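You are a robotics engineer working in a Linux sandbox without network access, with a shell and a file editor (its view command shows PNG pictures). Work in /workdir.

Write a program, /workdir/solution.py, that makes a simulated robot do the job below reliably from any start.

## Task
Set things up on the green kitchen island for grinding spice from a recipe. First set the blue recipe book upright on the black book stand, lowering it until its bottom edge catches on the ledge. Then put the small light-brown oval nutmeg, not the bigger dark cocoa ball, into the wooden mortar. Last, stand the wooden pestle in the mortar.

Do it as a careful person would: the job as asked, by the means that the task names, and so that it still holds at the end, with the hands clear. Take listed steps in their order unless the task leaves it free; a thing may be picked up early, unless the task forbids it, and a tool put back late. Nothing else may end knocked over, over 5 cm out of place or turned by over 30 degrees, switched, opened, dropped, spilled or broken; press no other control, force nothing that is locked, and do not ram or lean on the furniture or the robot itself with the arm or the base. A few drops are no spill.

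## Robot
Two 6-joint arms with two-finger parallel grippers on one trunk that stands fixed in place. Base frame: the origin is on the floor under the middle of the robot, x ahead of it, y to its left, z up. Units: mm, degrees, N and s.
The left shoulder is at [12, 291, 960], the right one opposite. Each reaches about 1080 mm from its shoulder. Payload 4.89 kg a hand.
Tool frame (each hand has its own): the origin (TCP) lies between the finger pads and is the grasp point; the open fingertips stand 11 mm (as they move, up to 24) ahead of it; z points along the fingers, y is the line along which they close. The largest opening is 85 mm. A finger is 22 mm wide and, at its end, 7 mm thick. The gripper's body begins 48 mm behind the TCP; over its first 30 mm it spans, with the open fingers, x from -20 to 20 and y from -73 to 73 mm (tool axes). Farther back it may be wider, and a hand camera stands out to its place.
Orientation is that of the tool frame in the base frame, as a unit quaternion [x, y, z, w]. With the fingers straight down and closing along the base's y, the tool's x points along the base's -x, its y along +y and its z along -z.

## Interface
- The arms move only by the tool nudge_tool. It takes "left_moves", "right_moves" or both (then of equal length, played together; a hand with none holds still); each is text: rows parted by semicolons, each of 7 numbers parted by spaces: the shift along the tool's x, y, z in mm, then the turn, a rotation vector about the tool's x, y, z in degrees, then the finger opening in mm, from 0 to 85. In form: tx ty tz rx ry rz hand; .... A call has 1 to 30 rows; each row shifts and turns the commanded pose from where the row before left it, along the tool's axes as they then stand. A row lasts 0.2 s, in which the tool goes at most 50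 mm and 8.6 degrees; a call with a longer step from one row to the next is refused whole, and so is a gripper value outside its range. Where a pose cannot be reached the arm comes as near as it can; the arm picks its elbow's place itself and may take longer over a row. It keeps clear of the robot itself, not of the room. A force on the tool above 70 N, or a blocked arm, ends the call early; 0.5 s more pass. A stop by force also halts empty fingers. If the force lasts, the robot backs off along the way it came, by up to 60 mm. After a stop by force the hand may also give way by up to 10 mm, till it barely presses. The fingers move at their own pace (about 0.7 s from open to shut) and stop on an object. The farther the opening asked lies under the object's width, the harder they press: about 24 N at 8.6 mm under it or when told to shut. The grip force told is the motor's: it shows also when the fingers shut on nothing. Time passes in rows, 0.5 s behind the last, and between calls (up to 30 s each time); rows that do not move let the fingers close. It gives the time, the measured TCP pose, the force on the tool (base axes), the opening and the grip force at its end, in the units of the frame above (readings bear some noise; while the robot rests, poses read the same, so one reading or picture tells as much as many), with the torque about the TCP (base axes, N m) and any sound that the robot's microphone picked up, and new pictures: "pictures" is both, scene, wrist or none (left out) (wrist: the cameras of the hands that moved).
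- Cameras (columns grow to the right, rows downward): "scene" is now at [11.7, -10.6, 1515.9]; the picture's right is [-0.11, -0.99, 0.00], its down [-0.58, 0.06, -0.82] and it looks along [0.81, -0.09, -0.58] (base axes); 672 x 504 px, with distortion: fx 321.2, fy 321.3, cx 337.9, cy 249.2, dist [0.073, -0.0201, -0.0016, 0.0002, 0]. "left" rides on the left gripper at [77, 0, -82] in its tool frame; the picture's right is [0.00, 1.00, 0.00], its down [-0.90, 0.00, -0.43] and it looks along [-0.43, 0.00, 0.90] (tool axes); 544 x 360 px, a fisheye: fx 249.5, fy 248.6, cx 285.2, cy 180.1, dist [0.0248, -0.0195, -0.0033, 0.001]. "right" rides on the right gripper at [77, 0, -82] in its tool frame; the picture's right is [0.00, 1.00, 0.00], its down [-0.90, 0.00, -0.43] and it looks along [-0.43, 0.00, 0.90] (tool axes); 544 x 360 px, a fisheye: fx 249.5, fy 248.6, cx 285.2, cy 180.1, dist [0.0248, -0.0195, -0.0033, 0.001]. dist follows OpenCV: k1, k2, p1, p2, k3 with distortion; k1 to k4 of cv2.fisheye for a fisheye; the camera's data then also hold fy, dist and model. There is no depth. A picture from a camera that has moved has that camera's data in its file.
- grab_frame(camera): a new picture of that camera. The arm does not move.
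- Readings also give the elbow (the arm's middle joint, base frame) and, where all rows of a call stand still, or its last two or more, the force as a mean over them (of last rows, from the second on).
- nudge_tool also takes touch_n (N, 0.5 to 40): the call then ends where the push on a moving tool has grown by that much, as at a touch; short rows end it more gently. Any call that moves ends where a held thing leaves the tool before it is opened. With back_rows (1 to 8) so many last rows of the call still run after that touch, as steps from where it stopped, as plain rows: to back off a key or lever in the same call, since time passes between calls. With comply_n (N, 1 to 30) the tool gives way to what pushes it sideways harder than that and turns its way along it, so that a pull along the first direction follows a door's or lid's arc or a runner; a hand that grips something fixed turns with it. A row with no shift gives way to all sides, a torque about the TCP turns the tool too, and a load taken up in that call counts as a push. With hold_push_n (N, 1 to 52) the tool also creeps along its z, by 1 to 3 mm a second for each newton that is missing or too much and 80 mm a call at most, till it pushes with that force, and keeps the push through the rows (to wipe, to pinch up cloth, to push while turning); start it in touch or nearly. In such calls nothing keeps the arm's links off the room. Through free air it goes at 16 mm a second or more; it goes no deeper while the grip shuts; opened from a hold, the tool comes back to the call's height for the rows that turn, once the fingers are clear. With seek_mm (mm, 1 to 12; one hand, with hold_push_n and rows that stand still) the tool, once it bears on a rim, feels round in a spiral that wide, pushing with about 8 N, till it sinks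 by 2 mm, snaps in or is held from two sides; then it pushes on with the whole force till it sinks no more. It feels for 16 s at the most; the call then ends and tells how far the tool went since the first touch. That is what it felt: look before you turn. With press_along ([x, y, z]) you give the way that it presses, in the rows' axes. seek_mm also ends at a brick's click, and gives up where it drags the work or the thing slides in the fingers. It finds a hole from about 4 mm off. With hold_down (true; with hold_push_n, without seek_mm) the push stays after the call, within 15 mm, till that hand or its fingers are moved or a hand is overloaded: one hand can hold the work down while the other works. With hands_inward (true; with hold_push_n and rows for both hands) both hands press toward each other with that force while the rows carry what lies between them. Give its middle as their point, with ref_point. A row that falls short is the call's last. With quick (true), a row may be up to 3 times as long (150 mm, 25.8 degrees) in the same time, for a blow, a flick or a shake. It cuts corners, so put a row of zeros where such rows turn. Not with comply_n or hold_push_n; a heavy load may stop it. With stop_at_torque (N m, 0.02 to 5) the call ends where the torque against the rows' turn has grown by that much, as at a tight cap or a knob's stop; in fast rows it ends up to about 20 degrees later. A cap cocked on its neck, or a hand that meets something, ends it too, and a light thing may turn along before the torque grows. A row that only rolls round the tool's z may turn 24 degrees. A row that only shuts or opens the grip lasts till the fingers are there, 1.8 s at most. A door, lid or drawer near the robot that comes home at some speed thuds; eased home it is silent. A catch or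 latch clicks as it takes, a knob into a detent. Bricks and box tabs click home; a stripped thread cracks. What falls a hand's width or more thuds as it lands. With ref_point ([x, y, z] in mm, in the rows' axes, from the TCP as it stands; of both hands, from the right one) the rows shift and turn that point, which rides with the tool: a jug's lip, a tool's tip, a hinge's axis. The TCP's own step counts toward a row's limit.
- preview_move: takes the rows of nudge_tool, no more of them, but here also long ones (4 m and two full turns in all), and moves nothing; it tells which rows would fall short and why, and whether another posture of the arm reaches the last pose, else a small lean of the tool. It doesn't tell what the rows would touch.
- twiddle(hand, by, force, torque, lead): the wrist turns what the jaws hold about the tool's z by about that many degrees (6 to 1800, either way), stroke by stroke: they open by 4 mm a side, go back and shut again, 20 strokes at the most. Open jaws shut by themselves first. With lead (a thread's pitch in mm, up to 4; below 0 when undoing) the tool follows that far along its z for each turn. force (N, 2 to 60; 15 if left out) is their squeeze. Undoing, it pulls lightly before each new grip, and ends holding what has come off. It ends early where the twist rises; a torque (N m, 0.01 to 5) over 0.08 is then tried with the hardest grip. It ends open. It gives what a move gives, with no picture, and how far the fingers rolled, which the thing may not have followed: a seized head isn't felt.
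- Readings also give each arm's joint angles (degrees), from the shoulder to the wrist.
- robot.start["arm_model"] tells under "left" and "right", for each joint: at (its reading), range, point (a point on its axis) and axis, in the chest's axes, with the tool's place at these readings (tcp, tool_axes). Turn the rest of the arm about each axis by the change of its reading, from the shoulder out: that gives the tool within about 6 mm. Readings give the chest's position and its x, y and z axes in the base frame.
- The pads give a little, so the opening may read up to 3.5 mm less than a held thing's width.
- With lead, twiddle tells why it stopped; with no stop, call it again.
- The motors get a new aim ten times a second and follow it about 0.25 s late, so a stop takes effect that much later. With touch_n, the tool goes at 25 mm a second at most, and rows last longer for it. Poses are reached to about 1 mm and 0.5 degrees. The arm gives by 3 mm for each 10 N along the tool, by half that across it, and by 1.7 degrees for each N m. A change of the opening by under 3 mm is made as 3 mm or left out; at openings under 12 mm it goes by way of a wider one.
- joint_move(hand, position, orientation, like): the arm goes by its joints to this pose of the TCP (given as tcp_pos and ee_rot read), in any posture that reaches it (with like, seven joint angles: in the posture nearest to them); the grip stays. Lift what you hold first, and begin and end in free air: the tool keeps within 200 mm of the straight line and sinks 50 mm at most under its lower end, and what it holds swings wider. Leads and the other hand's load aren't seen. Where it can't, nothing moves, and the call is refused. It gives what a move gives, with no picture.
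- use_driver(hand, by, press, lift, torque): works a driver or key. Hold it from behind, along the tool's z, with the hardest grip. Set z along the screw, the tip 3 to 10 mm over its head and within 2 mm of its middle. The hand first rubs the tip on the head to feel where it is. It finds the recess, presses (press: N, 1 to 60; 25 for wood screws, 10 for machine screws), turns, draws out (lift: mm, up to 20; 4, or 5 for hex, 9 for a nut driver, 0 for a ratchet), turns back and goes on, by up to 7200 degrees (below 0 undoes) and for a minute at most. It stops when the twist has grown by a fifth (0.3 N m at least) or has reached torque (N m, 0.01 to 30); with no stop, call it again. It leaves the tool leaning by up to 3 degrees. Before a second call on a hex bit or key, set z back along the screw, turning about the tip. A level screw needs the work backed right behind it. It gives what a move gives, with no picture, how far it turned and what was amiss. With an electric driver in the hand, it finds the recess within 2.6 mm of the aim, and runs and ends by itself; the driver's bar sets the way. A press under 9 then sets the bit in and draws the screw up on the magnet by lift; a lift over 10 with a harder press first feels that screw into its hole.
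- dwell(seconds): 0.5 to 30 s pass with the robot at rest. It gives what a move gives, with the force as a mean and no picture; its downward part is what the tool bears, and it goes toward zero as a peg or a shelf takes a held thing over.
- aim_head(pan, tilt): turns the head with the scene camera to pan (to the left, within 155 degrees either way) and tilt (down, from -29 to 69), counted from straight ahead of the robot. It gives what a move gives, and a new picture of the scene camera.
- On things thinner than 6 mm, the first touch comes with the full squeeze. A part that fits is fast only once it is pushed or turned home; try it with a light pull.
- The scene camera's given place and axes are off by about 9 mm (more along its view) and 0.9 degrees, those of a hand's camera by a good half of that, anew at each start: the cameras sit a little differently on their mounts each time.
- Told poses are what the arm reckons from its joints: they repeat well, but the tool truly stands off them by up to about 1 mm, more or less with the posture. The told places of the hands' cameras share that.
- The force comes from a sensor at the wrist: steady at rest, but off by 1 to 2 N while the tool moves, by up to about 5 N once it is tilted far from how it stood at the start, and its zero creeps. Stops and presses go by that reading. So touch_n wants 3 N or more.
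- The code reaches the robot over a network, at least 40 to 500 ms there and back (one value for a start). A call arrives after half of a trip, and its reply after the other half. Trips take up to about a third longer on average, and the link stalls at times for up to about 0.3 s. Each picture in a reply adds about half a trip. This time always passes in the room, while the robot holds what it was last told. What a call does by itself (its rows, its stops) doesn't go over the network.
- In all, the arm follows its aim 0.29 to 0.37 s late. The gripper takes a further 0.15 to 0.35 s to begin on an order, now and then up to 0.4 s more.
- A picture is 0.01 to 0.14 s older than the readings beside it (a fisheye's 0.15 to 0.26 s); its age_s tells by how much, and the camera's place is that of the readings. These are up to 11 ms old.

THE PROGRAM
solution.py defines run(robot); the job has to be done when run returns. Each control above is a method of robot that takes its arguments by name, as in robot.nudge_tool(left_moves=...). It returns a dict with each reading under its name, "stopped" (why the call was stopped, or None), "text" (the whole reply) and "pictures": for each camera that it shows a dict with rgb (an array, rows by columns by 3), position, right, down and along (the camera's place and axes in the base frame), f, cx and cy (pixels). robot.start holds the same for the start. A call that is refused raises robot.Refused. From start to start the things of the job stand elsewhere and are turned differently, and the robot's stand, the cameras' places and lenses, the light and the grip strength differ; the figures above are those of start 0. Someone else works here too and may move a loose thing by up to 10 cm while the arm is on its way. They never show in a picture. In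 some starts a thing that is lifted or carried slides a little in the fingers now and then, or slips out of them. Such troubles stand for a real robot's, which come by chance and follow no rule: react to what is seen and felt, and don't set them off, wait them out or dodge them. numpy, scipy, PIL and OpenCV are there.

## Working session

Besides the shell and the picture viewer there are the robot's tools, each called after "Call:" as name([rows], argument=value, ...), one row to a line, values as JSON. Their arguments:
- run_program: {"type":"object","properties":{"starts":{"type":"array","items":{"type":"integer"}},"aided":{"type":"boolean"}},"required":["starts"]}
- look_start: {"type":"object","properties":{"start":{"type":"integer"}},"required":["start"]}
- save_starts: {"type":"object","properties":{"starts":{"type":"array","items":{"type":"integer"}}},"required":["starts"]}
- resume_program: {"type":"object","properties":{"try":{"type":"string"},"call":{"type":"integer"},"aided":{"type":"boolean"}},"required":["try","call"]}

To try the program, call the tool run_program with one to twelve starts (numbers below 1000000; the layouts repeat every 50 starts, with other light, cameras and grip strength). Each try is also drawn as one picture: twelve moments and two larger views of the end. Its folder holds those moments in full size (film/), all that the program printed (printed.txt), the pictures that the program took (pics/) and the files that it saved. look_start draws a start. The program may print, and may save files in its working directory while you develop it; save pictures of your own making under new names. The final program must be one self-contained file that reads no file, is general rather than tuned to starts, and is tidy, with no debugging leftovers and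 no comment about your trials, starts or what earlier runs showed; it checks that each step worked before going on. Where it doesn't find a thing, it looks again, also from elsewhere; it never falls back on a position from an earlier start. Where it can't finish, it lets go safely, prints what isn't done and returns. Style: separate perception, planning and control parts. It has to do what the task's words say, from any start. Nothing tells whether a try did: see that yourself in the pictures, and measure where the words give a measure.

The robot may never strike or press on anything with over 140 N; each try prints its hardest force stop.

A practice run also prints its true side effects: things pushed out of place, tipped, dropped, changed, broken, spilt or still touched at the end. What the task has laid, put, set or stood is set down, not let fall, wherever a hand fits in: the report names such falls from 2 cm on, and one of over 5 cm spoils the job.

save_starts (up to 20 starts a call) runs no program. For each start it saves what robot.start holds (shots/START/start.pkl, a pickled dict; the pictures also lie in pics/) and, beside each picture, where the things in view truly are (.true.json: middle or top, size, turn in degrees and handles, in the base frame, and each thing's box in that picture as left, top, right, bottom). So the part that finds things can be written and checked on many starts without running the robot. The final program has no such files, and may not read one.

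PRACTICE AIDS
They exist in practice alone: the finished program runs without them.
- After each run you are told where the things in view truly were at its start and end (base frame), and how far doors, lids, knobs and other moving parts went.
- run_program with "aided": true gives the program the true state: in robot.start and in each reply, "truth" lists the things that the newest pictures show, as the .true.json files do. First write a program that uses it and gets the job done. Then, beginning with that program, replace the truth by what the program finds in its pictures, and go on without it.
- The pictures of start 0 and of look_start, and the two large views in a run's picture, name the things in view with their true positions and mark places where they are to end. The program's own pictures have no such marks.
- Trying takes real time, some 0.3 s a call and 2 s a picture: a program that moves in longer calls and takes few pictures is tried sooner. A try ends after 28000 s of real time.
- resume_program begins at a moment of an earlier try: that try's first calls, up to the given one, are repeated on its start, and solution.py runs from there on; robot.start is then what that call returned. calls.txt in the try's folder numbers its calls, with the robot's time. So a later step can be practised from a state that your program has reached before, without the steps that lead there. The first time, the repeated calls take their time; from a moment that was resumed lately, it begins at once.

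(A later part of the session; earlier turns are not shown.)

```bash
cd /workdir; ls; ls src dev runs; wc -l src/*.py
```

```text
dev
pics
runs
shots
solution.py
src
start0
view
dev:
base.py
cam.py
col.py
fing.py
fing2.py
fing3.py
he.py
he2.py
load.py
meas.py
montage.py
reach.py
reach2.py
refcal.pkl
seg.pkl
sf2.py
shapefit.py
showshots.py
t1.py
t2.py
t3.py
t4.py
t5.py
t6.py
t7.py
tab.py
v8.pkl
x1.py
x2.py
x3.py
x4.py
x5.py
x6.py
zoom.py

runs:
003_start8
004_start18
004_start2
004_start30
004_start4
004_start5
005_start14
005_start15
006_start15
007_start10
007_start14
007_start15
007_start18
008_start0
008_start1
008_start10
008_start11
008_start2
008_start3
008_start4
008_start5
008_start6
008_start7
008_start8
008_start9
009_start12
009_start13
009_start14
009_start15
009_start16
009_start17
009_start18
009_start19
009_start20
009_start21
009_start23
009_start24

src:
10_geometry.py
20_robot.py
30_shapes.py
40_views.py
50_fit.py
60_world.py
70_errands.py
80_planner.py
  113 src/10_geometry.py
  109 src/20_robot.py
  145 src/30_shapes.py
  106 src/40_views.py
  144 src/50_fit.py
  160 src/60_world.py
  143 src/70_errands.py
  221 src/80_planner.py
 1141 total
```

```bash
cd /workdir; cat src/10_geometry.py src/20_robot.py src/30_shapes.py
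```

```text
import itertools
import math
from dataclasses import dataclass
from functools import cache, cached_property

import cv2
import numpy as np
from scipy import ndimage
from scipy.spatial import ConvexHull
from scipy.spatial.distance import cdist
from scipy.spatial.transform import Rotation


class Trouble(Exception):
    """A step did not work out."""


# =============================================================================
# Geometry (mm and degrees; a pose is a 4 x 4 matrix, or a stack of them)
# =============================================================================

X, Y, Z = np.eye(3)
TABLE = 940.0


def norm(v):
    return np.linalg.norm(v, axis=-1)


def unit(v):
    v = np.asarray(v, float)
    return v / np.maximum(norm(v), 1e-9)[..., None]


def dot(a, b):
    return np.sum(a * b, axis=-1)


def angle(a, b):
    return np.degrees(np.arccos(np.clip(dot(unit(a), unit(b)), -1, 1)))


def heading(degrees):
    return np.array([math.cos(math.radians(degrees)), math.sin(math.radians(degrees)), 0.0])


def pose(axes=np.eye(3), at=(0, 0, 0)):
    axes, at = np.asarray(axes, float), np.asarray(at, float)
    result = np.zeros(np.broadcast_shapes(axes.shape[:-2], at.shape[:-1]) + (4, 4))
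    result[..., :3, :3], result[..., :3, 3], result[..., 3, 3] = axes, at, 1
    return result


def shift(*offset):
    return pose(at=np.hstack(offset))


def turn(axis, degrees, about=(0, 0, 0)):
    axes = Rotation.from_rotvec(unit(axis) * degrees, degrees=True).as_matrix()
    return pose(axes, np.asarray(about, float) - axes @ about)


def frame(z, x, at=(0, 0, 0)):
    """The pose with this z axis whose x axis lies nearest to the given one."""
    z = unit(z)
    x = unit(x - dot(x, z)[..., None] * z)
    return pose(np.stack(np.broadcast_arrays(x, np.cross(z, x), z), axis=-1), at)


def inverse(placed):
    return np.linalg.inv(placed)


def apply(placed, points):
    """Points of a frame, in the frame's parent."""
    points = np.asarray(points, float)
    origin = placed[..., :3, 3] if points.ndim == 1 else placed[..., None, :3, 3]
    return points @ np.swapaxes(placed[..., :3, :3], -1, -2) + origin


def twist(six):
    """The pose for a shift and a rotation vector."""
    return pose(Rotation.from_rotvec(six[3:], degrees=True).as_matrix(), six[:3])


def difference(a, b):
    """The shift and rotation vector that lead from pose a to pose b, in a's axes."""
    step = inverse(a) @ b
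    return np.r_[step[:3, 3], Rotation.from_matrix(step[:3, :3]).as_rotvec(degrees=True)]


def line(a, b, step):
    """Poses on the straight way from a (left out) to b, at most step mm apart."""
    six = difference(a, b)
    count = max(1, math.ceil(max(norm(six[:3]), 6 * norm(six[3:])) / step))
    return np.array([a @ twist(six * i / count) for i in range(1, count + 1)])


def lattice(*axes):
    return np.stack(np.meshgrid(*axes, indexing='ij'), axis=-1).astype(float)


def balls(centres, radius):
    """Rows of x, y, z and radius."""
    centres = np.asarray(centres, float).reshape(-1, 3)
    return np.c_[centres, np.broadcast_to(radius, len(centres))]


def carried(placed, spheres):
    centres = apply(placed, spheres[:, :3])
    return np.concatenate([centres, np.broadcast_to(spheres[:, 3:], centres[..., :1].shape)], -1)


# =============================================================================
# Model of the robot
# =============================================================================

CAMERA = frame([-0.4322, 0, 0.9018], Y, [77, 0, -82])
OPEN = 85.0
PALM = np.vstack([balls([(0, y, -68) for y in (-17, 0, 17)], 21), balls([(0, 0, z) for z in (-100, -125, -150)], 39),
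                  balls([(82, 0, -102), (50, 0, -112)], 25)])
MAST = balls([(-30, 0, z) for z in range(900, 1600, 70)], 90)


def fingertip(gap):
    """How far the fingertips stand ahead of the TCP at this opening."""
    return math.sqrt(57.5 ** 2 - (gap / 2 - 5.5) ** 2) - 33


def gripper_balls(gap):
    """Fingers, palm and camera in the tool frame."""
    half, tip = gap / 2, fingertip(gap)
    swing = math.atan2(37, 44) - math.asin((half - 5.5) / 57.5)
    inner, outer = np.array([half + 7.7, tip - 44.5]), np.array([half + 25.7, tip - 51])
    knuckle = np.array([30.6, -83.5]) + turn(Z, math.degrees(swing))[:2, :2] @ [31.5, -4.1]

    def link(a, b, count, across, radius):
        return balls([(x, *p) for p in np.linspace(a, b, count) for x in across], radius)

    finger = np.vstack([
        link((half + 3.5, tip - 3.5), (half + 3.5, tip - 34), 5, (-7.5, 0, 7.5), 3.8),
        link((half + 6, tip - 30), inner, 2, (-6, 6), 6),
        link(inner, outer, 3, (-7, 7), 7),
        link(outer, knuckle, 5, (-5, 5), 7.5),
        link(inner, (13.2, -77.5), 5, (-12, 12), 7.5),
        link(knuckle, (30.6, -83.5), 3, (-5, 5), 9)])
    return np.vstack([PALM, finger, finger * [1, -1, 1, 1]])


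class Arm:
    """Kinematics of one arm; a posture holds the angles of its six moving joints.

    The links are covered by OWN balls, of which the hand can meet the first UPPER.
    LEVERS tell about how many mm a degree of each joint sweeps.
    """

    LOW = np.array([-165, -90, 7, -60, 14, -172])
    HIGH = np.array([165, 105, 158, 265, 166, 172])
    LINKS = ((1, 2, 8, 55), (2, 3, 3, 64), (3, 4, 10, 44), (4, 5, 4, 46), (5, 6, 3, 46), (6, 7, 3, 42))
    UPPER, OWN = 25, 34
    LEVERS = np.array([12, 12, 9, 5, 5, 3])

    def __init__(self, side):
        self.side = side
        self.base = np.array([60.0, 420.0 * side, 960.0])

    def _chain(self, postures):
        pan, lift, elbow, pitch, yaw, roll = np.moveaxis(np.radians(postures), -1, 0)[..., None]
        ahead = X * np.cos(pan) - Y * self.side * np.sin(pan)
        inward = -self.side * np.cross(Z, ahead)
        slope = lift + elbow - pitch
        out = ahead * np.cos(slope) - Z * np.sin(slope)
        z = inward * np.cos(yaw) - (ahead * np.sin(slope) + Z * np.cos(slope)) * np.sin(yaw)
        x = -out * np.cos(roll) + self.side * np.cross(z, out) * np.sin(roll)
        steps = [self.base + 0 * z, 138 * inward, 425 * (ahead * np.sin(lift) + Z * np.cos(lift)),
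                 -131 * inward, 392 * (ahead * np.sin(lift + elbow) + Z * np.cos(lift + elbow)),
                 127 * inward, 100 * out, 70 * z, 172 * z]
        joints = np.cumsum(steps, axis=0)
        return joints, frame(z, x, joints[-1])

    def travel(self, a, b):
        return norm((a - b) * self.LEVERS)

    def tool(self, postures):
        return self._chain(postures)[1]

    def balls(self, postures, hand):
        """The links, followed by the balls that ride on the tool."""
        joints, tool = self._chain(postures)
        centres = [np.linspace(joints[a], joints[b], count, axis=-2) for a, b, count, _ in self.LINKS]
        centres += [(joints[b] + 20 * unit(joints[b] - joints[a]))[..., None, :] for a, b in ((5, 4), (4, 5), (7, 6))]
        radii = np.concatenate([[radius] * count for _, _, count, radius in self.LINKS] + [[46] * 3])
        centres = np.concatenate(centres, axis=-2)
        links = np.concatenate([centres, np.broadcast_to(radii[:, None], centres[..., :1].shape)], -1)
        return np.concatenate([links, carried(tool, hand)], axis=-2)

    def solve(self, tools):
        """Postures for tool poses; NaN where a pose is out of reach."""
        x, z = tools[..., :3, 0], tools[..., :3, 2]
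        wrist = tools[..., :3, 3] - 242 * z - self.base
        with np.errstate(invalid='ignore'):
            bearing = np.arctan2(wrist[..., 1], wrist[..., 0]) + self.side * np.arcsin(134 / norm(wrist[..., :2]))
            ahead = X * np.cos(bearing)[..., None] + Y * np.sin(bearing)[..., None]
            yaw = np.arccos(np.clip(-self.side * dot(z, np.cross(Z, ahead)), -1, 1))
            slope = np.arctan2(-dot(z, ahead), -z[..., 2])
            out = ahead * np.cos(slope)[..., None] - Z * np.sin(slope)[..., None]
            far, high = dot(wrist - 100 * out, ahead), (wrist - 100 * out)[..., 2]
            elbow = np.arccos((far ** 2 + high ** 2 - 425 ** 2 - 392 ** 2) / (2 * 425 * 392))
            lift = np.arctan2(far, high) - np.arctan2(392 * np.sin(elbow), 425 + 392 * np.cos(elbow))
            roll = np.arctan2(self.side * dot(z, np.cross(out, x)), -dot(out, x))
            pitch = (lift + elbow - slope + 1.3) % (2 * math.pi) - 1.3
        postures = np.degrees(np.stack([-self.side * bearing, lift, elbow, pitch, yaw, roll], axis=-1))
        inside = np.all((postures >= self.LOW) & (postures <= self.HIGH), axis=-1)
        return np.where(inside[..., None], postures, np.nan)


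def looking(eye, target, up):
    """The tool pose whose camera looks from eye at target, with this side up in the picture."""
    along = unit(np.asarray(target, float) - eye)
    return frame(along, np.cross(along, up), eye) @ inverse(CAMERA)


# =============================================================================
# Models of the things
# =============================================================================

class Solid:
    """A convex piece of one colour, with points spread along its edges."""

    def __init__(self, corners, colour):
        hull = ConvexHull(corners)
        self.colour = colour
        self.planes = np.unique(hull.equations.round(5), axis=0)
        samples = []
        for face, neighbours in enumerate(hull.neighbors):
            for k, other in enumerate(neighbours):
                one, two = hull.equations[[face, other], :3]
                if other > face and one @ two < 0.9999:
                    a, b = corners[np.delete(hull.simplices[face], k)]
                    count = max(1, round(norm(b - a) / 8))
                    samples += [(a + (b - a) * (i + 0.5) / count, unit(b - a), one, two) for i in range(count)]
        self.samples = np.array(samples)

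    def beyond(self, point):
        return np.max(self.planes[:, :3] @ point + self.planes[:, 3])

    def depth(self, eye, rays):
        """How far along each ray from the eye the piece begins."""
        closing = rays @ self.planes[:, :3].T + 1e-12
        crossing = -(self.planes[:, :3] @ eye + self.planes[:, 3]) / closing
        enter = np.where(closing < 0, crossing, -np.inf).max(axis=1)
        leave = np.where(closing > 0, crossing, np.inf).min(axis=1)
        return np.where((enter < leave) & (leave > 0), enter, np.inf)


class Shape:
    """Convex pieces that give a thing's outline; subclasses add distances and a cover of balls."""

    def __init__(self, solids, low, high):
        self.solids = solids
        self.colours = np.array([solid.colour for solid in solids] + [''])
        self.samples = np.vstack([solid.samples for solid in solids])
        self.owners = np.concatenate([[solid.colour] * len(solid.samples) for solid in solids])
        self.middle, self.radius = (low + high) / 2, norm(high - low) / 2

    @cached_property
    def marks(self):
        """Points in the thing and just outside it, each with a colour that speaks for or against it."""
        random = np.random.default_rng(0)
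        inner, outer = [], []
        for solid in (solid for solid in self.solids if solid.colour != 'paper'):
            points, _, one, two = np.moveaxis(solid.samples, 1, 0)
            deeper = points + (points.mean(axis=0) - points) * random.uniform(0.1, 0.6, (len(points), 1))
            inner += [(point, solid.colour) for point in deeper]
            outer += [(point, solid.colour) for point in points + 16 * unit(one + two)
                      if min(other.beyond(point) for other in self.solids) > 9]
        inner, outer = ([group[i] for i in random.permutation(len(group))[:50]] for group in (inner, outer))
        return [(point, colour, weight / len(group))
                for group, own, bare in ((inner, 1, -0.3), (outer, -0.5, 0.5)) for point, colour in group
                for colour, weight in ((colour, own), ('table', bare))]

    def colour_along(self, eye, points):
        depths = np.array([solid.depth(eye, points - eye) for solid in self.solids])
        return self.colours[np.where(np.isfinite(depths).any(axis=0), depths.argmin(axis=0), -1)]

    def outline(self, eye, width):
        """Edge points that part two colours as seen from the eye, their outward ways and inner colours."""
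        points, along, one, two = np.moveaxis(self.samples, 1, 0)
        rays = points - eye
        rim = dot(rays, one) * dot(rays, two) < 0
        points, colours = points[rim], self.owners[rim]
        outward = unit(np.cross(along[rim], rays[rim]))
        outward *= np.sign(dot(outward, (one + two)[rim]))[:, None]
        aside = outward * width * norm(rays[rim])[:, None]
        inner, outer = np.split(self.colour_along(eye, np.vstack([points - aside, points + aside / 4])), 2)
        keep = (inner == colours) & (outer != colours)
        return points[keep], outward[keep], colours[keep]


class Boxes(Shape):
    """A thing made of boxes, each given as (colour, low corner, high corner, pose)."""

    def __init__(self, *boxes, cover=None):
        self.boxes = [(inverse(placed @ shift(np.add(low, high) / 2)), np.subtract(high, low) / 2)
                      for _, low, high, placed in boxes]
        corners = [apply(placed, list(itertools.product(*zip(low, high)))) for _, low, high, placed in boxes]
        super().__init__([Solid(points, box[0]) for points, box in zip(corners, boxes)],
                         np.min(corners, axis=(0, 1)), np.max(corners, axis=(0, 1)))
        self.cover = cover

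    def distance(self, points):
        beyond = np.array([abs(apply(back, points)) - half for back, half in self.boxes])
        return (norm(np.maximum(beyond, 0)) + np.minimum(beyond.max(axis=-1), 0)).min(axis=0)


class Turned(Shape):
    """A thing that is round about its z axis; profiles are lists of (z, radius)."""

    MARGIN = 100

    def __init__(self, colour, outside, hollow=(), facets=24, seen=None):
        circle = np.array([heading(360 * i / facets) for i in range(facets)])
        rings = [circle * radius + Z * z for z, radius in seen or outside]
        self.outside = np.array(outside, float)
        widest = self.outside[:, 1].max()
        super().__init__([Solid(np.vstack(pair), colour) for pair in zip(rings, rings[1:])],
                         np.array([-widest, -widest, outside[0][0]]), np.array([widest, widest, outside[-1][0]]))
        stations = np.linspace(outside[1][0], outside[-2][0], 12)
        self.cover = balls(stations[:, None] * Z, np.interp(stations, *self.outside.T))
        self.first = outside[0][0] - self.MARGIN
        size = np.ptp(np.vstack([self.outside, (0, 0)]), axis=0).astype(int) + 2 * self.MARGIN
        z, radius = np.indices(size) + np.array([self.first, 0])[:, None, None]
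        solid = radius <= np.interp(z, *self.outside.T, left=-1, right=-1)
        if hollow:
            solid &= radius > np.interp(z, *np.transpose(hollow), left=-1)
        self.field = ndimage.distance_transform_edt(~solid) - ndimage.distance_transform_edt(solid) + solid

    def distance(self, points):
        index = np.stack([points[..., 2] - self.first, norm(points[..., :2])])
        return ndimage.map_coordinates(self.field, index, order=1, mode='nearest')


BOOK_HALF = np.array([80.0, 8.0, 115.0])
BOOK = Boxes(('blue', (-80, -8, -115), (80, -7.6, 69), pose()),
             ('band', (-80, -8, 69), (80, -7.6, 115), pose()),
             ('blue', (-80, 7.6, -115), (80, 8, 115), pose()),
             ('paper', (-80, -7.6, -115), (80, 7.6, 115), pose()),
             cover=balls(lattice(np.linspace(-73, 73, 7), [0], np.linspace(-108, 108, 10)), 8))

LEDGE_TOP, LIP_FACE = 8.0, -55.0
STAND = Boxes(('black', (-90, -60, 0), (90, 60, LEDGE_TOP), pose()),
              ('black', (-90, -60, 0), (90, LIP_FACE, 24), pose()),
              ('black', (-85, 0, 0), (85, 4, 202), shift(0, -12.2, LEDGE_TOP) @ turn(X, -18)))

MORTAR_FLOOR, MORTAR_RIM = 34.0, 105.0
MORTAR = Turned('wood', [(0, 59), (8, 61), (18, 60), (28, 46), (36, 46), (48, 59), (62, 66), (78, 71), (MORTAR_RIM, 72)],
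                hollow=[(MORTAR_FLOOR - 2, 38), (48, 47), (70, 56), (MORTAR_RIM, 59)])

PESTLE = Turned('wood', [(-100, 14), (-90, 22), (-48, 20), (3, 13.6), (68, 12.6), (91, 17), (100, 6)], facets=12)

NUTMEG = Turned('tan', [(-14.5, 2), (-12, 6), (-7, 9), (0, 10.3), (7, 9), (12, 6), (14.5, 2)], facets=12)

# The pot is known by its dark opening; a collar stands for its handles, whichever way they point.
POT = Turned('black', [(0, 110), (20, 126), (121, 128), (122, 176), (150, 176), (151, 130), (160, 130)],
             hollow=[(4, 105), (20, 120), (160, 124)], facets=48, seen=[(159, 124.5), (160, 125)])
```

```bash
cd /workdir; cat src/40_views.py src/50_fit.py src/60_world.py
```

```text
# =============================================================================
# Perception: pictures
# =============================================================================

def ramp(value, zero, one):
    return np.clip((value - zero) / (one - zero), 0, 1)


def pick(image, pixels):
    """Interpolated values of an image at pixels; zero outside it."""
    flat = pixels.reshape(-1, 2).astype(np.float32)
    rows = np.pad(flat, ((0, -len(flat) % 256 + 256), (0, 0))).reshape(-1, 256, 2)
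    values = cv2.remap(image, rows, None, cv2.INTER_LINEAR).reshape((-1,) + image.shape[2:])
    return values[:len(flat)].reshape(pixels.shape[:-1] + image.shape[2:])


class Camera:
    """What belongs to one camera: its lens, the error of its mount and the table's colour in it."""

    def __init__(self, picture):
        self.fisheye = picture['model'] == 'fisheye'
        self.focal = np.array([picture['f'], picture['fy']])
        self.centre = np.array([picture['cx'], picture['cy']])
        self.distortion = np.array(picture['dist'])
        self.correction = pose()
        self.table_colour = None

    def project(self, points):
        k, depth = self.distortion, points[..., 2]
        if self.fisheye:
            radius = norm(points[..., :2]) + 1e-9
            slant = np.minimum(np.arctan2(radius, depth), 1.5)
            bent = slant * np.polyval([*k[3::-1], 1], slant ** 2)
            return points[..., :2] * (bent / radius)[..., None] * self.focal + self.centre
        x, y = np.clip(np.moveaxis(points[..., :2], -1, 0) / np.maximum(depth, 1e-3), -1.5, 1.5)
        r2 = x * x + y * y
        gain = 1 + r2 * (k[0] + r2 * (k[1] + r2 * k[4]))
        bent = [x * gain + 2 * k[2] * x * y + k[3] * (r2 + 2 * x * x),
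                y * gain + 2 * k[3] * x * y + k[2] * (r2 + 2 * y * y)]
        return np.stack(bent, axis=-1) * self.focal + self.centre


class View:
    """One picture, with the robot's body as it stood when the picture was taken."""

    def __init__(self, picture, camera, body):
        self.camera, self.body = camera, body
        self.rgb = picture['rgb'].astype(np.float32)
        self.told = frame(picture['along'], np.array(picture['right'], float), picture['position'])
        self.smooth = cv2.GaussianBlur(np.sqrt(self.rgb), (0, 0), 0.7)
        logs = np.log(cv2.GaussianBlur(self.rgb, (0, 0), 0.9) + 8)
        self.tints = np.dstack([logs[..., 0] - logs[..., 1], logs[..., 2] - logs[..., 1], logs[..., 1]])
        self.inside = np.zeros(self.rgb.shape[:2], np.float32)
        self.inside[3:-3, 3:-3] = 1
        if camera.fisheye:
            self.inside *= norm(lattice(*map(range, self.inside.shape)) - camera.centre[::-1]) < 262

    @property
    def placed(self):
        return self.told @ self.camera.correction

    @property
    def eye(self):
        return self.placed[:3, 3]

    def project(self, points):
        return self.camera.project(apply(inverse(self.placed), points))

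    @cached_property
    def colours(self):
        """For each pixel, from 0 to 1, how well it shows each colour."""
        red, blue, light = np.moveaxis(self.tints - self.camera.table_colour, -1, 0)
        shade = ramp(light, -0.3, -1.3)
        table = ramp(np.hypot(red - 0.03 * shade, blue - 0.05 * shade), 0.12, 0.07) * ramp(light, -1.6, -1.2)
        wood = ramp(red, 0.17, 0.33) * ramp(blue, 0.4, 0.25) * ramp(blue, -0.6, -0.4)
        dull = ramp(red, 0.48, 0.33) * ramp(blue, 0.55, 0.4)
        grey = dull * (1 - table) * ramp(blue, -0.1, 0)
        return {'table': table,
                'wood': wood,
                'tan': wood * ramp(blue, 0.12, 0.04) * ramp(blue, -0.35, -0.2),
                'blue': ramp(blue - red, 0.3, 0.5),
                'band': ramp(blue, -0.08, -0.17) * ramp(red, 0.3, 0.2),
                'paper': grey * ramp(light, -0.2, 0.3),
                'black': dull * (1 - 0.6 * table) * ramp(light, -0.1, -0.7)}

    @cached_property
    def uncovered(self):
        """The pixels that the robot's own body leaves free."""
        free = self.inside.copy()
        circle = np.array([heading(a) for a in range(0, 360, 45)])
        for centre, radius in zip(apply(inverse(self.placed), self.body[:, :3]), self.body[:, 3]):
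            if centre[2] > radius:
                ring = apply(frame(centre, X + Y, centre), circle * (radius + 2))
                cv2.fillConvexPoly(free, self.camera.project(ring).round().astype(np.int32), 0)
        return free


def learn_table_colour(views):
    spots = lattice(range(450, 1000, 15), range(-500, 500, 15), [TABLE]).reshape(-1, 3)
    tints = np.vstack([pick(view.tints, view.project(spots)) for view in views])
    green = (tints[:, 0] < 0.1) & (tints[:, 1] < -0.1) & (tints[:, 2] > 3.3)
    if green.sum() < 100:
        raise Trouble('the green table top is not in view')
    views[0].camera.table_colour = np.median(tints[green], axis=0)


# =============================================================================
# Perception: fitting models to pictures
# =============================================================================

REACHES = (16, 12, 8, 4, 2.5, 2.5)


@dataclass
class Sighting:
    """A fitted pose, the share of its visible outline that the pictures bear out, and that outline's size."""
    placed: np.ndarray
    support: float
    seen: int

    @property
    def rating(self):
        return self.support * self.seen / (self.seen + 20)


def trace(view, points, outward, inner, reach):
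    """Looks for the edge next to each outline point.

    inner(pixels) tells how well pixels show the inner colour. Gives the normals of the planes through
    the eye and each edge, scaled to pixels, the edges' offsets and how clear they are.
    """
    scale = norm(points - view.eye) / view.camera.focal[0]
    offsets = np.arange(-reach - 3.5, reach + 3.6, 0.5)
    pixels = view.project(points[:, None] + outward[:, None] * (scale[:, None] * offsets)[..., None])
    colour = pick(view.smooth, pixels)
    step = (colour[:, 4:] - colour[:, :-4])[:, 4:-4]
    strength = np.sqrt(dot(step, step) + 6 * (step[..., 0] - step[..., 1]) ** 2)
    match = ndimage.uniform_filter1d(inner(pixels), 5, axis=1)
    contrast = (match[:, :-8] - match[:, 8:])[:, 2:-2]
    offsets = offsets[6:-6]
    merit = strength * np.clip(contrast, 0.05, 0.5) * (1 - 0.4 * (offsets / reach) ** 2)
    rows, best = np.arange(len(points)), merit.argmax(axis=1).clip(1, len(offsets) - 2)
    before, peak, after = (strength[rows, best + i] for i in (-1, 0, 1))
    found = offsets[best] + 0.25 * np.clip((after - before) / np.maximum(2 * peak - before - after, 1e-3), -2, 2)
    clear = ramp(peak, 0.4, 1.2) * (0.2 + 0.8 * ramp(contrast[rows, best], 0, 0.4)) * (abs(found) < reach)
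    rays = unit(points + outward * (scale * found)[:, None] - view.eye)
    return (outward - rays * dot(outward, rays)[:, None]) / scale[:, None], found, clear


def solve_pose(guess, spread, measure, reaches):
    """The pose that best lays an outline on its edges, within the given spread about the guess.

    measure(pose, reach) gives the outline points and what trace() gives for them.
    """
    six, spread = np.zeros(6), np.maximum(spread, 1e-3)
    for reach in reaches:
        placed = guess @ twist(six)
        points, normals, found, clear = measure(placed, reach)
        if len(points) < 6:
            return Sighting(guess, 0.0, len(points))
        normals = normals @ placed[:3, :3]
        slopes = np.c_[normals, np.radians(np.cross(apply(inverse(placed), points), normals))]
        change = np.zeros(6)
        for tolerance in np.geomspace(reach, 0.25 * reach, 5):
            weights = clear / (1 + ((found - slopes @ change) / tolerance) ** 2) / 4
            change = np.linalg.solve(slopes.T * weights @ slopes + np.diag(spread ** -2),
                                     slopes.T * weights @ found - six / spread ** 2)
        six += change
    support = np.mean(clear * ramp(abs(found - slopes @ change), 2, 1))
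    return Sighting(guess @ twist(six), float(support), len(points))


def visible_outline(shape, placed, view, others):
    """The outline points that neither the robot nor other things hide."""
    points, outward, colours = shape.outline(apply(inverse(placed), view.eye), 2 / view.camera.focal[0])
    points, outward = apply(placed, points), outward @ placed[:3, :3].T
    keep = pick(view.uncovered, view.project(points)) > 0.99
    points, outward, colours = points[keep], outward[keep], colours[keep]
    sight = points[:, None] + unit(view.eye - points)[:, None] * np.arange(10, 330, 6)[:, None]
    keep = np.ones(len(points), bool)
    for other in others:
        keep &= other.distance(sight, 4).min(axis=1) > 3
    return points[keep], outward[keep], colours[keep]


def colour_match(view, colours, pixels):
    match = np.zeros(pixels.shape[:-1])
    for name in set(colours):
        match[colours == name] = pick(view.colours[name], pixels[colours == name])
    return match


def align(shape, guess, spread, views, others, reaches, axes):
    """Refines a guessed pose on the edges in the pictures; spread counts along and about the given axes."""
    offset = inverse(axes) @ guess

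    def measure(placed, reach):
        parts = []
        for view in views:
            points, outward, colours = visible_outline(shape, placed @ offset, view, others)
            parts.append((points, *trace(view, points, outward, lambda at: colour_match(view, colours, at), reach)))
        return [np.concatenate(column) for column in zip(*parts)]

    sighting = solve_pose(axes, spread, measure, reaches)
    sighting.placed = sighting.placed @ offset
    return sighting


MOUNT_SPREAD = np.array([16, 16, 32, 0.9, 0.9, 0.9])
FINGER_EDGES = (
    ((10.77, 47.67, 6.54), (10.77, 44.42, 6.54), 4), ((8.77, 42.92, 10.53), (-8.77, 42.92, 10.53), 8),
    ((-10.77, 42.52, 5), (-10.77, 42.52, -24), 12), ((10.77, 49.17, -2), (10.77, 49.17, 6), 4),
    ((12.05, 70.53, -66), (12.05, 72.99, -47), 12), ((16.94, 27.86, -52), (16.94, 19.3, -62), 10),
    ((16.94, 33.16, -64), (16.94, 39.11, -57), 5), ((7.59, 68, -35), (7.59, 63, -33.72), 3),
    ((9.98, 15, -49.46), (9.98, 9, -49.46), 5))


def calibrate(views, tool):
    """Finds how a hand camera truly sits, from the edges of its open fingers in the mean of its pictures.

    tool is the hand's pose in the last of the views.
    """
    camera, mount = views[-1].camera, inverse(tool) @ views[-1].told
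    camera.correction = pose()
    mean = View({'rgb': np.mean([view.rgb for view in views], axis=0), 'position': (0, 0, 0), 'along': Z, 'right': X},
                camera, None)
    points, outward = [], []
    for (a, b, count), side in itertools.product(FINGER_EDGES, (1, -1)):
        a, b = apply(inverse(mount), np.array([a, b]) * [1, side, 1])
        points += [a + (b - a) * (i + 0.5) / count for i in range(count)]
        outward += [side * unit(np.cross(a, b))] * count
    points, outward = np.array(points), np.array(outward)
    dark = ramp(mean.tints[..., 2], np.median(mean.tints[..., 2]), 3.0)

    shifts = lattice(*(np.arange(-limit, limit + 1, step) for limit, step in ((15, 1), (15, 1), (26, 2)))).reshape(-1, 3)
    inner, outer = (camera.project((points + outward * aside)[::2] + shifts[:, None]) for aside in (-0.9, 0.9))
    contrast = np.clip(pick(dark, inner) - pick(dark, outer), -0.1, 0.25) * (pick(dark, inner) > 0.2)
    inside = pick(mean.inside, inner) * pick(mean.inside, outer)
    guess = shift(shifts[np.sum(inside * (contrast - 0.05), axis=1).argmax()])

    def measure(placed, reach):
        at = apply(placed, points)
        keep = pick(mean.inside, camera.project(at)) > 0.99
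        return at[keep], *trace(mean, at[keep], outward[keep], lambda pixels: 3 * pick(dark, pixels), reach)

    sighting = solve_pose(guess, MOUNT_SPREAD, measure, (4, 3, 2, 2))
    camera.correction = inverse(sighting.placed)
    return sighting.support


# =============================================================================
# Perception: the things and the room between them
# =============================================================================

CELL = 8.0
CORNER = np.array([300.0, -680.0, TABLE + CELL / 2])
CELLS = (112, 176, 20)


def cell_centres(layer):
    return CORNER + CELL * lattice(range(CELLS[0]), range(CELLS[1]), [layer])[:, :, 0]


class Thing:
    """A shape, where it was last seen, and the ways in which it can lie.

    rests are its poses over the base frame's origin; spread is how far a fit may leave them.
    """

    def __init__(self, name, shape, rests, spread):
        self.name, self.shape, self.rests, self.spread = name, shape, rests, np.array(spread, float)
        self.placed = None

    @property
    def centre(self):
        return apply(self.placed, self.shape.middle)

    def distance(self, points, limit):
        """The distance from each point to the thing; limit where it is surely farther."""
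        result = np.full(points.shape[:-1], float(limit))
        near = norm(points - self.centre) < self.shape.radius + limit
        result[near] = self.shape.distance(apply(inverse(self.placed), points[near]))
        return result


def rough_poses(thing, views, allowed, count):
    """Where over the table the pictures show the thing's colours in its shape, best first."""

    @cache
    def layer(colour, index):
        """How well a layer of cells shows a colour: in any view for the table, else in the near ones."""
        cells = cell_centres(index)
        pixels = [view.project(cells) for view in views]
        shown = np.array([pick(view.uncovered, at) for view, at in zip(views, pixels)])
        match = shown * [pick(view.colours[colour], at) for view, at in zip(views, pixels)]
        near = np.array([(450 / np.maximum(norm(cells - view.eye), 350)) ** 3 for view in views])
        mean = np.sum(near * match, axis=0) / (np.sum(near * shown, axis=0) + 0.3)
        return np.pad(match.max(axis=0) if colour == 'table' else mean, border)

    border = math.ceil(2 * thing.shape.radius / CELL) + 4
    scores = np.zeros((len(thing.rests),) + CELLS[:2], np.float32)
    points = np.array([mark[0] for mark in thing.shape.marks])
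    for score, rest in zip(scores, thing.rests):
        cells = np.round((apply(rest, points) - Z * CORNER[2]) / CELL).astype(int) + [border, border, 0]
        for (i, j, k), (_, colour, weight) in zip(cells, thing.shape.marks):
            score += weight * layer(colour, max(k, 0))[i:i + CELLS[0], j:j + CELLS[1]]
    scores[:, ~allowed] = -1
    found = []
    for _ in range(count):
        best, i, j = np.unravel_index(scores.argmax(), scores.shape)
        found.append(shift(CORNER[:2] + CELL * np.array([i, j]), 0) @ thing.rests[best])
        alike = [norm(difference(thing.rests[best], rest)[3:]) < 40 for rest in thing.rests]
        scores[alike, max(i - 4, 0):i + 5, max(j - 4, 0):j + 5] = -1
    return found


class Clutter:
    """The room over the table through which no picture has seen the bare top."""

    def __init__(self):
        self.top = np.zeros(CELLS[:2], np.uint8)
        self.full = np.ones(CELLS, bool)
        self._field = None

    def carve(self, view):
        bare = view.colours['table'] * view.uncovered
        self.top |= pick(bare, view.project(cell_centres(0))) > 0.7
        cells = np.argwhere(self.full)
        self.full[tuple(cells[pick(bare, view.project(CORNER + CELL * cells)) > 0.7].T)] = False
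        self._field = None

    def leave_out(self, thing):
        """Drops the cells of a thing that has a model of its own."""
        cells = np.argwhere(self.full)
        points = CORNER + CELL * cells
        own = np.any([thing.distance(points - Z * drop, 20) < 14 for drop in range(0, 260, 20)], axis=0)
        self.full[tuple(cells[own].T)] = False
        self._field = None

    def table(self):
        """The spots that belong to the table top."""
        seen = np.argwhere(ndimage.binary_opening(self.top, iterations=2))[:, ::-1].astype(np.int32)
        corners = cv2.boxPoints(cv2.minAreaRect(seen)).round().astype(np.int32)
        return cv2.fillConvexPoly(np.zeros_like(self.top), corners, 1) > 0

    def heights(self):
        """How many cells high the clutter stands on each spot of the table."""
        full = self.full & ndimage.binary_erosion(self.table(), iterations=2, border_value=1)[..., None]
        standing = ndimage.binary_opening(full[..., :5].any(axis=-1), np.ones((2, 2)))
        full &= ndimage.binary_dilation(standing, iterations=3)[..., None]
        labels, _ = ndimage.label(full)
        full &= np.isin(labels, labels[..., :5][standing])
        return np.max(full * np.arange(1, CELLS[2] + 1), axis=-1)

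    def distance(self, points):
        if self._field is None:
            empty = np.arange(CELLS[2] + 14) >= self.heights()[..., None]
            self._field = CELL * (ndimage.distance_transform_edt(empty) - ndimage.distance_transform_edt(~empty)
                                  + np.where(empty, -0.5, 0.5))
        index = np.moveaxis((points - CORNER) / CELL, -1, 0)
        return ndimage.map_coordinates(self._field, index, order=1, cval=200)


class World:
    """All that is known of the things and of the clutter round them."""

    def __init__(self):
        yaws = range(0, 360, 15)
        on_table = shift(0, 0, TABLE)
        leaning = [turn(Z, yaw) @ shift(0, 0, TABLE + 4) @ turn(X, -lean) @ shift(0, -8, 115)
                   for yaw in yaws for lean in (15, 30, 45, 65, 90)]
        self.book = Thing('recipe book', BOOK, leaning, (30, 30, 30, 20, 10, 20))
        self.stand = Thing('book stand', STAND, [turn(Z, yaw) @ on_table for yaw in yaws], (40, 40, 0.3, 0, 0, 20))
        self.mortar = Thing('mortar', MORTAR, [on_table], (40, 40, 0.3, 0, 0, 0))
        self.pot = Thing('pot', POT, [on_table], (40, 40, 0.3, 0, 0, 0))
        self.pestle = Thing('pestle', PESTLE, [frame(heading(yaw), Z, Z * (TABLE + 20.5)) for yaw in yaws],
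                            (0.5, 40, 40, 20, 0.5, 0))
        self.nutmeg = Thing('nutmeg', NUTMEG, [frame(heading(yaw), Z, Z * (TABLE + 10.3)) for yaw in range(0, 180, 45)],
                            (0.2, 40, 40, 90, 0, 0))
        self.things = (self.mortar, self.stand, self.pot, self.book, self.pestle, self.nutmeg)
        self.clutter = Clutter()

    def known(self, *but):
        return [thing for thing in self.things if thing.placed is not None and thing not in but]

    def fit(self, thing, guesses, views, spread=None, axes=None):
        """The best sighting that one of the guessed poses leads to."""

        def refine(guess, reaches):
            nearest = sorted(views, key=lambda view: norm(view.eye - apply(guess, thing.shape.middle)))[:6]
            return align(thing.shape, guess, thing.spread if spread is None else np.array(spread), nearest,
                         self.known(thing, self.nutmeg), reaches, guess if axes is None else axes)

        if len(guesses) > 2:
            rough = sorted((refine(guess, REACHES[:4]) for guess in guesses), key=lambda sighting: -sighting.rating)
            guesses = [sighting.placed for sighting in rough[:2]]
        return max((refine(guess, REACHES) for guess in guesses), key=lambda sighting: sighting.rating)

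    def search(self, thing, views, within=np.inf):
        """The best sighting of the thing on the table, anywhere or near where it was."""
        spots = cell_centres(1)
        allowed = self.clutter.table()
        if np.isfinite(within):
            allowed &= norm((spots - thing.centre)[..., :2]) < within
        if thing is not self.book:
            for other in self.known(thing, self.nutmeg):
                allowed &= other.distance(spots, 10) > 5
        return self.fit(thing, rough_poses(thing, views, allowed, 8), views)
```

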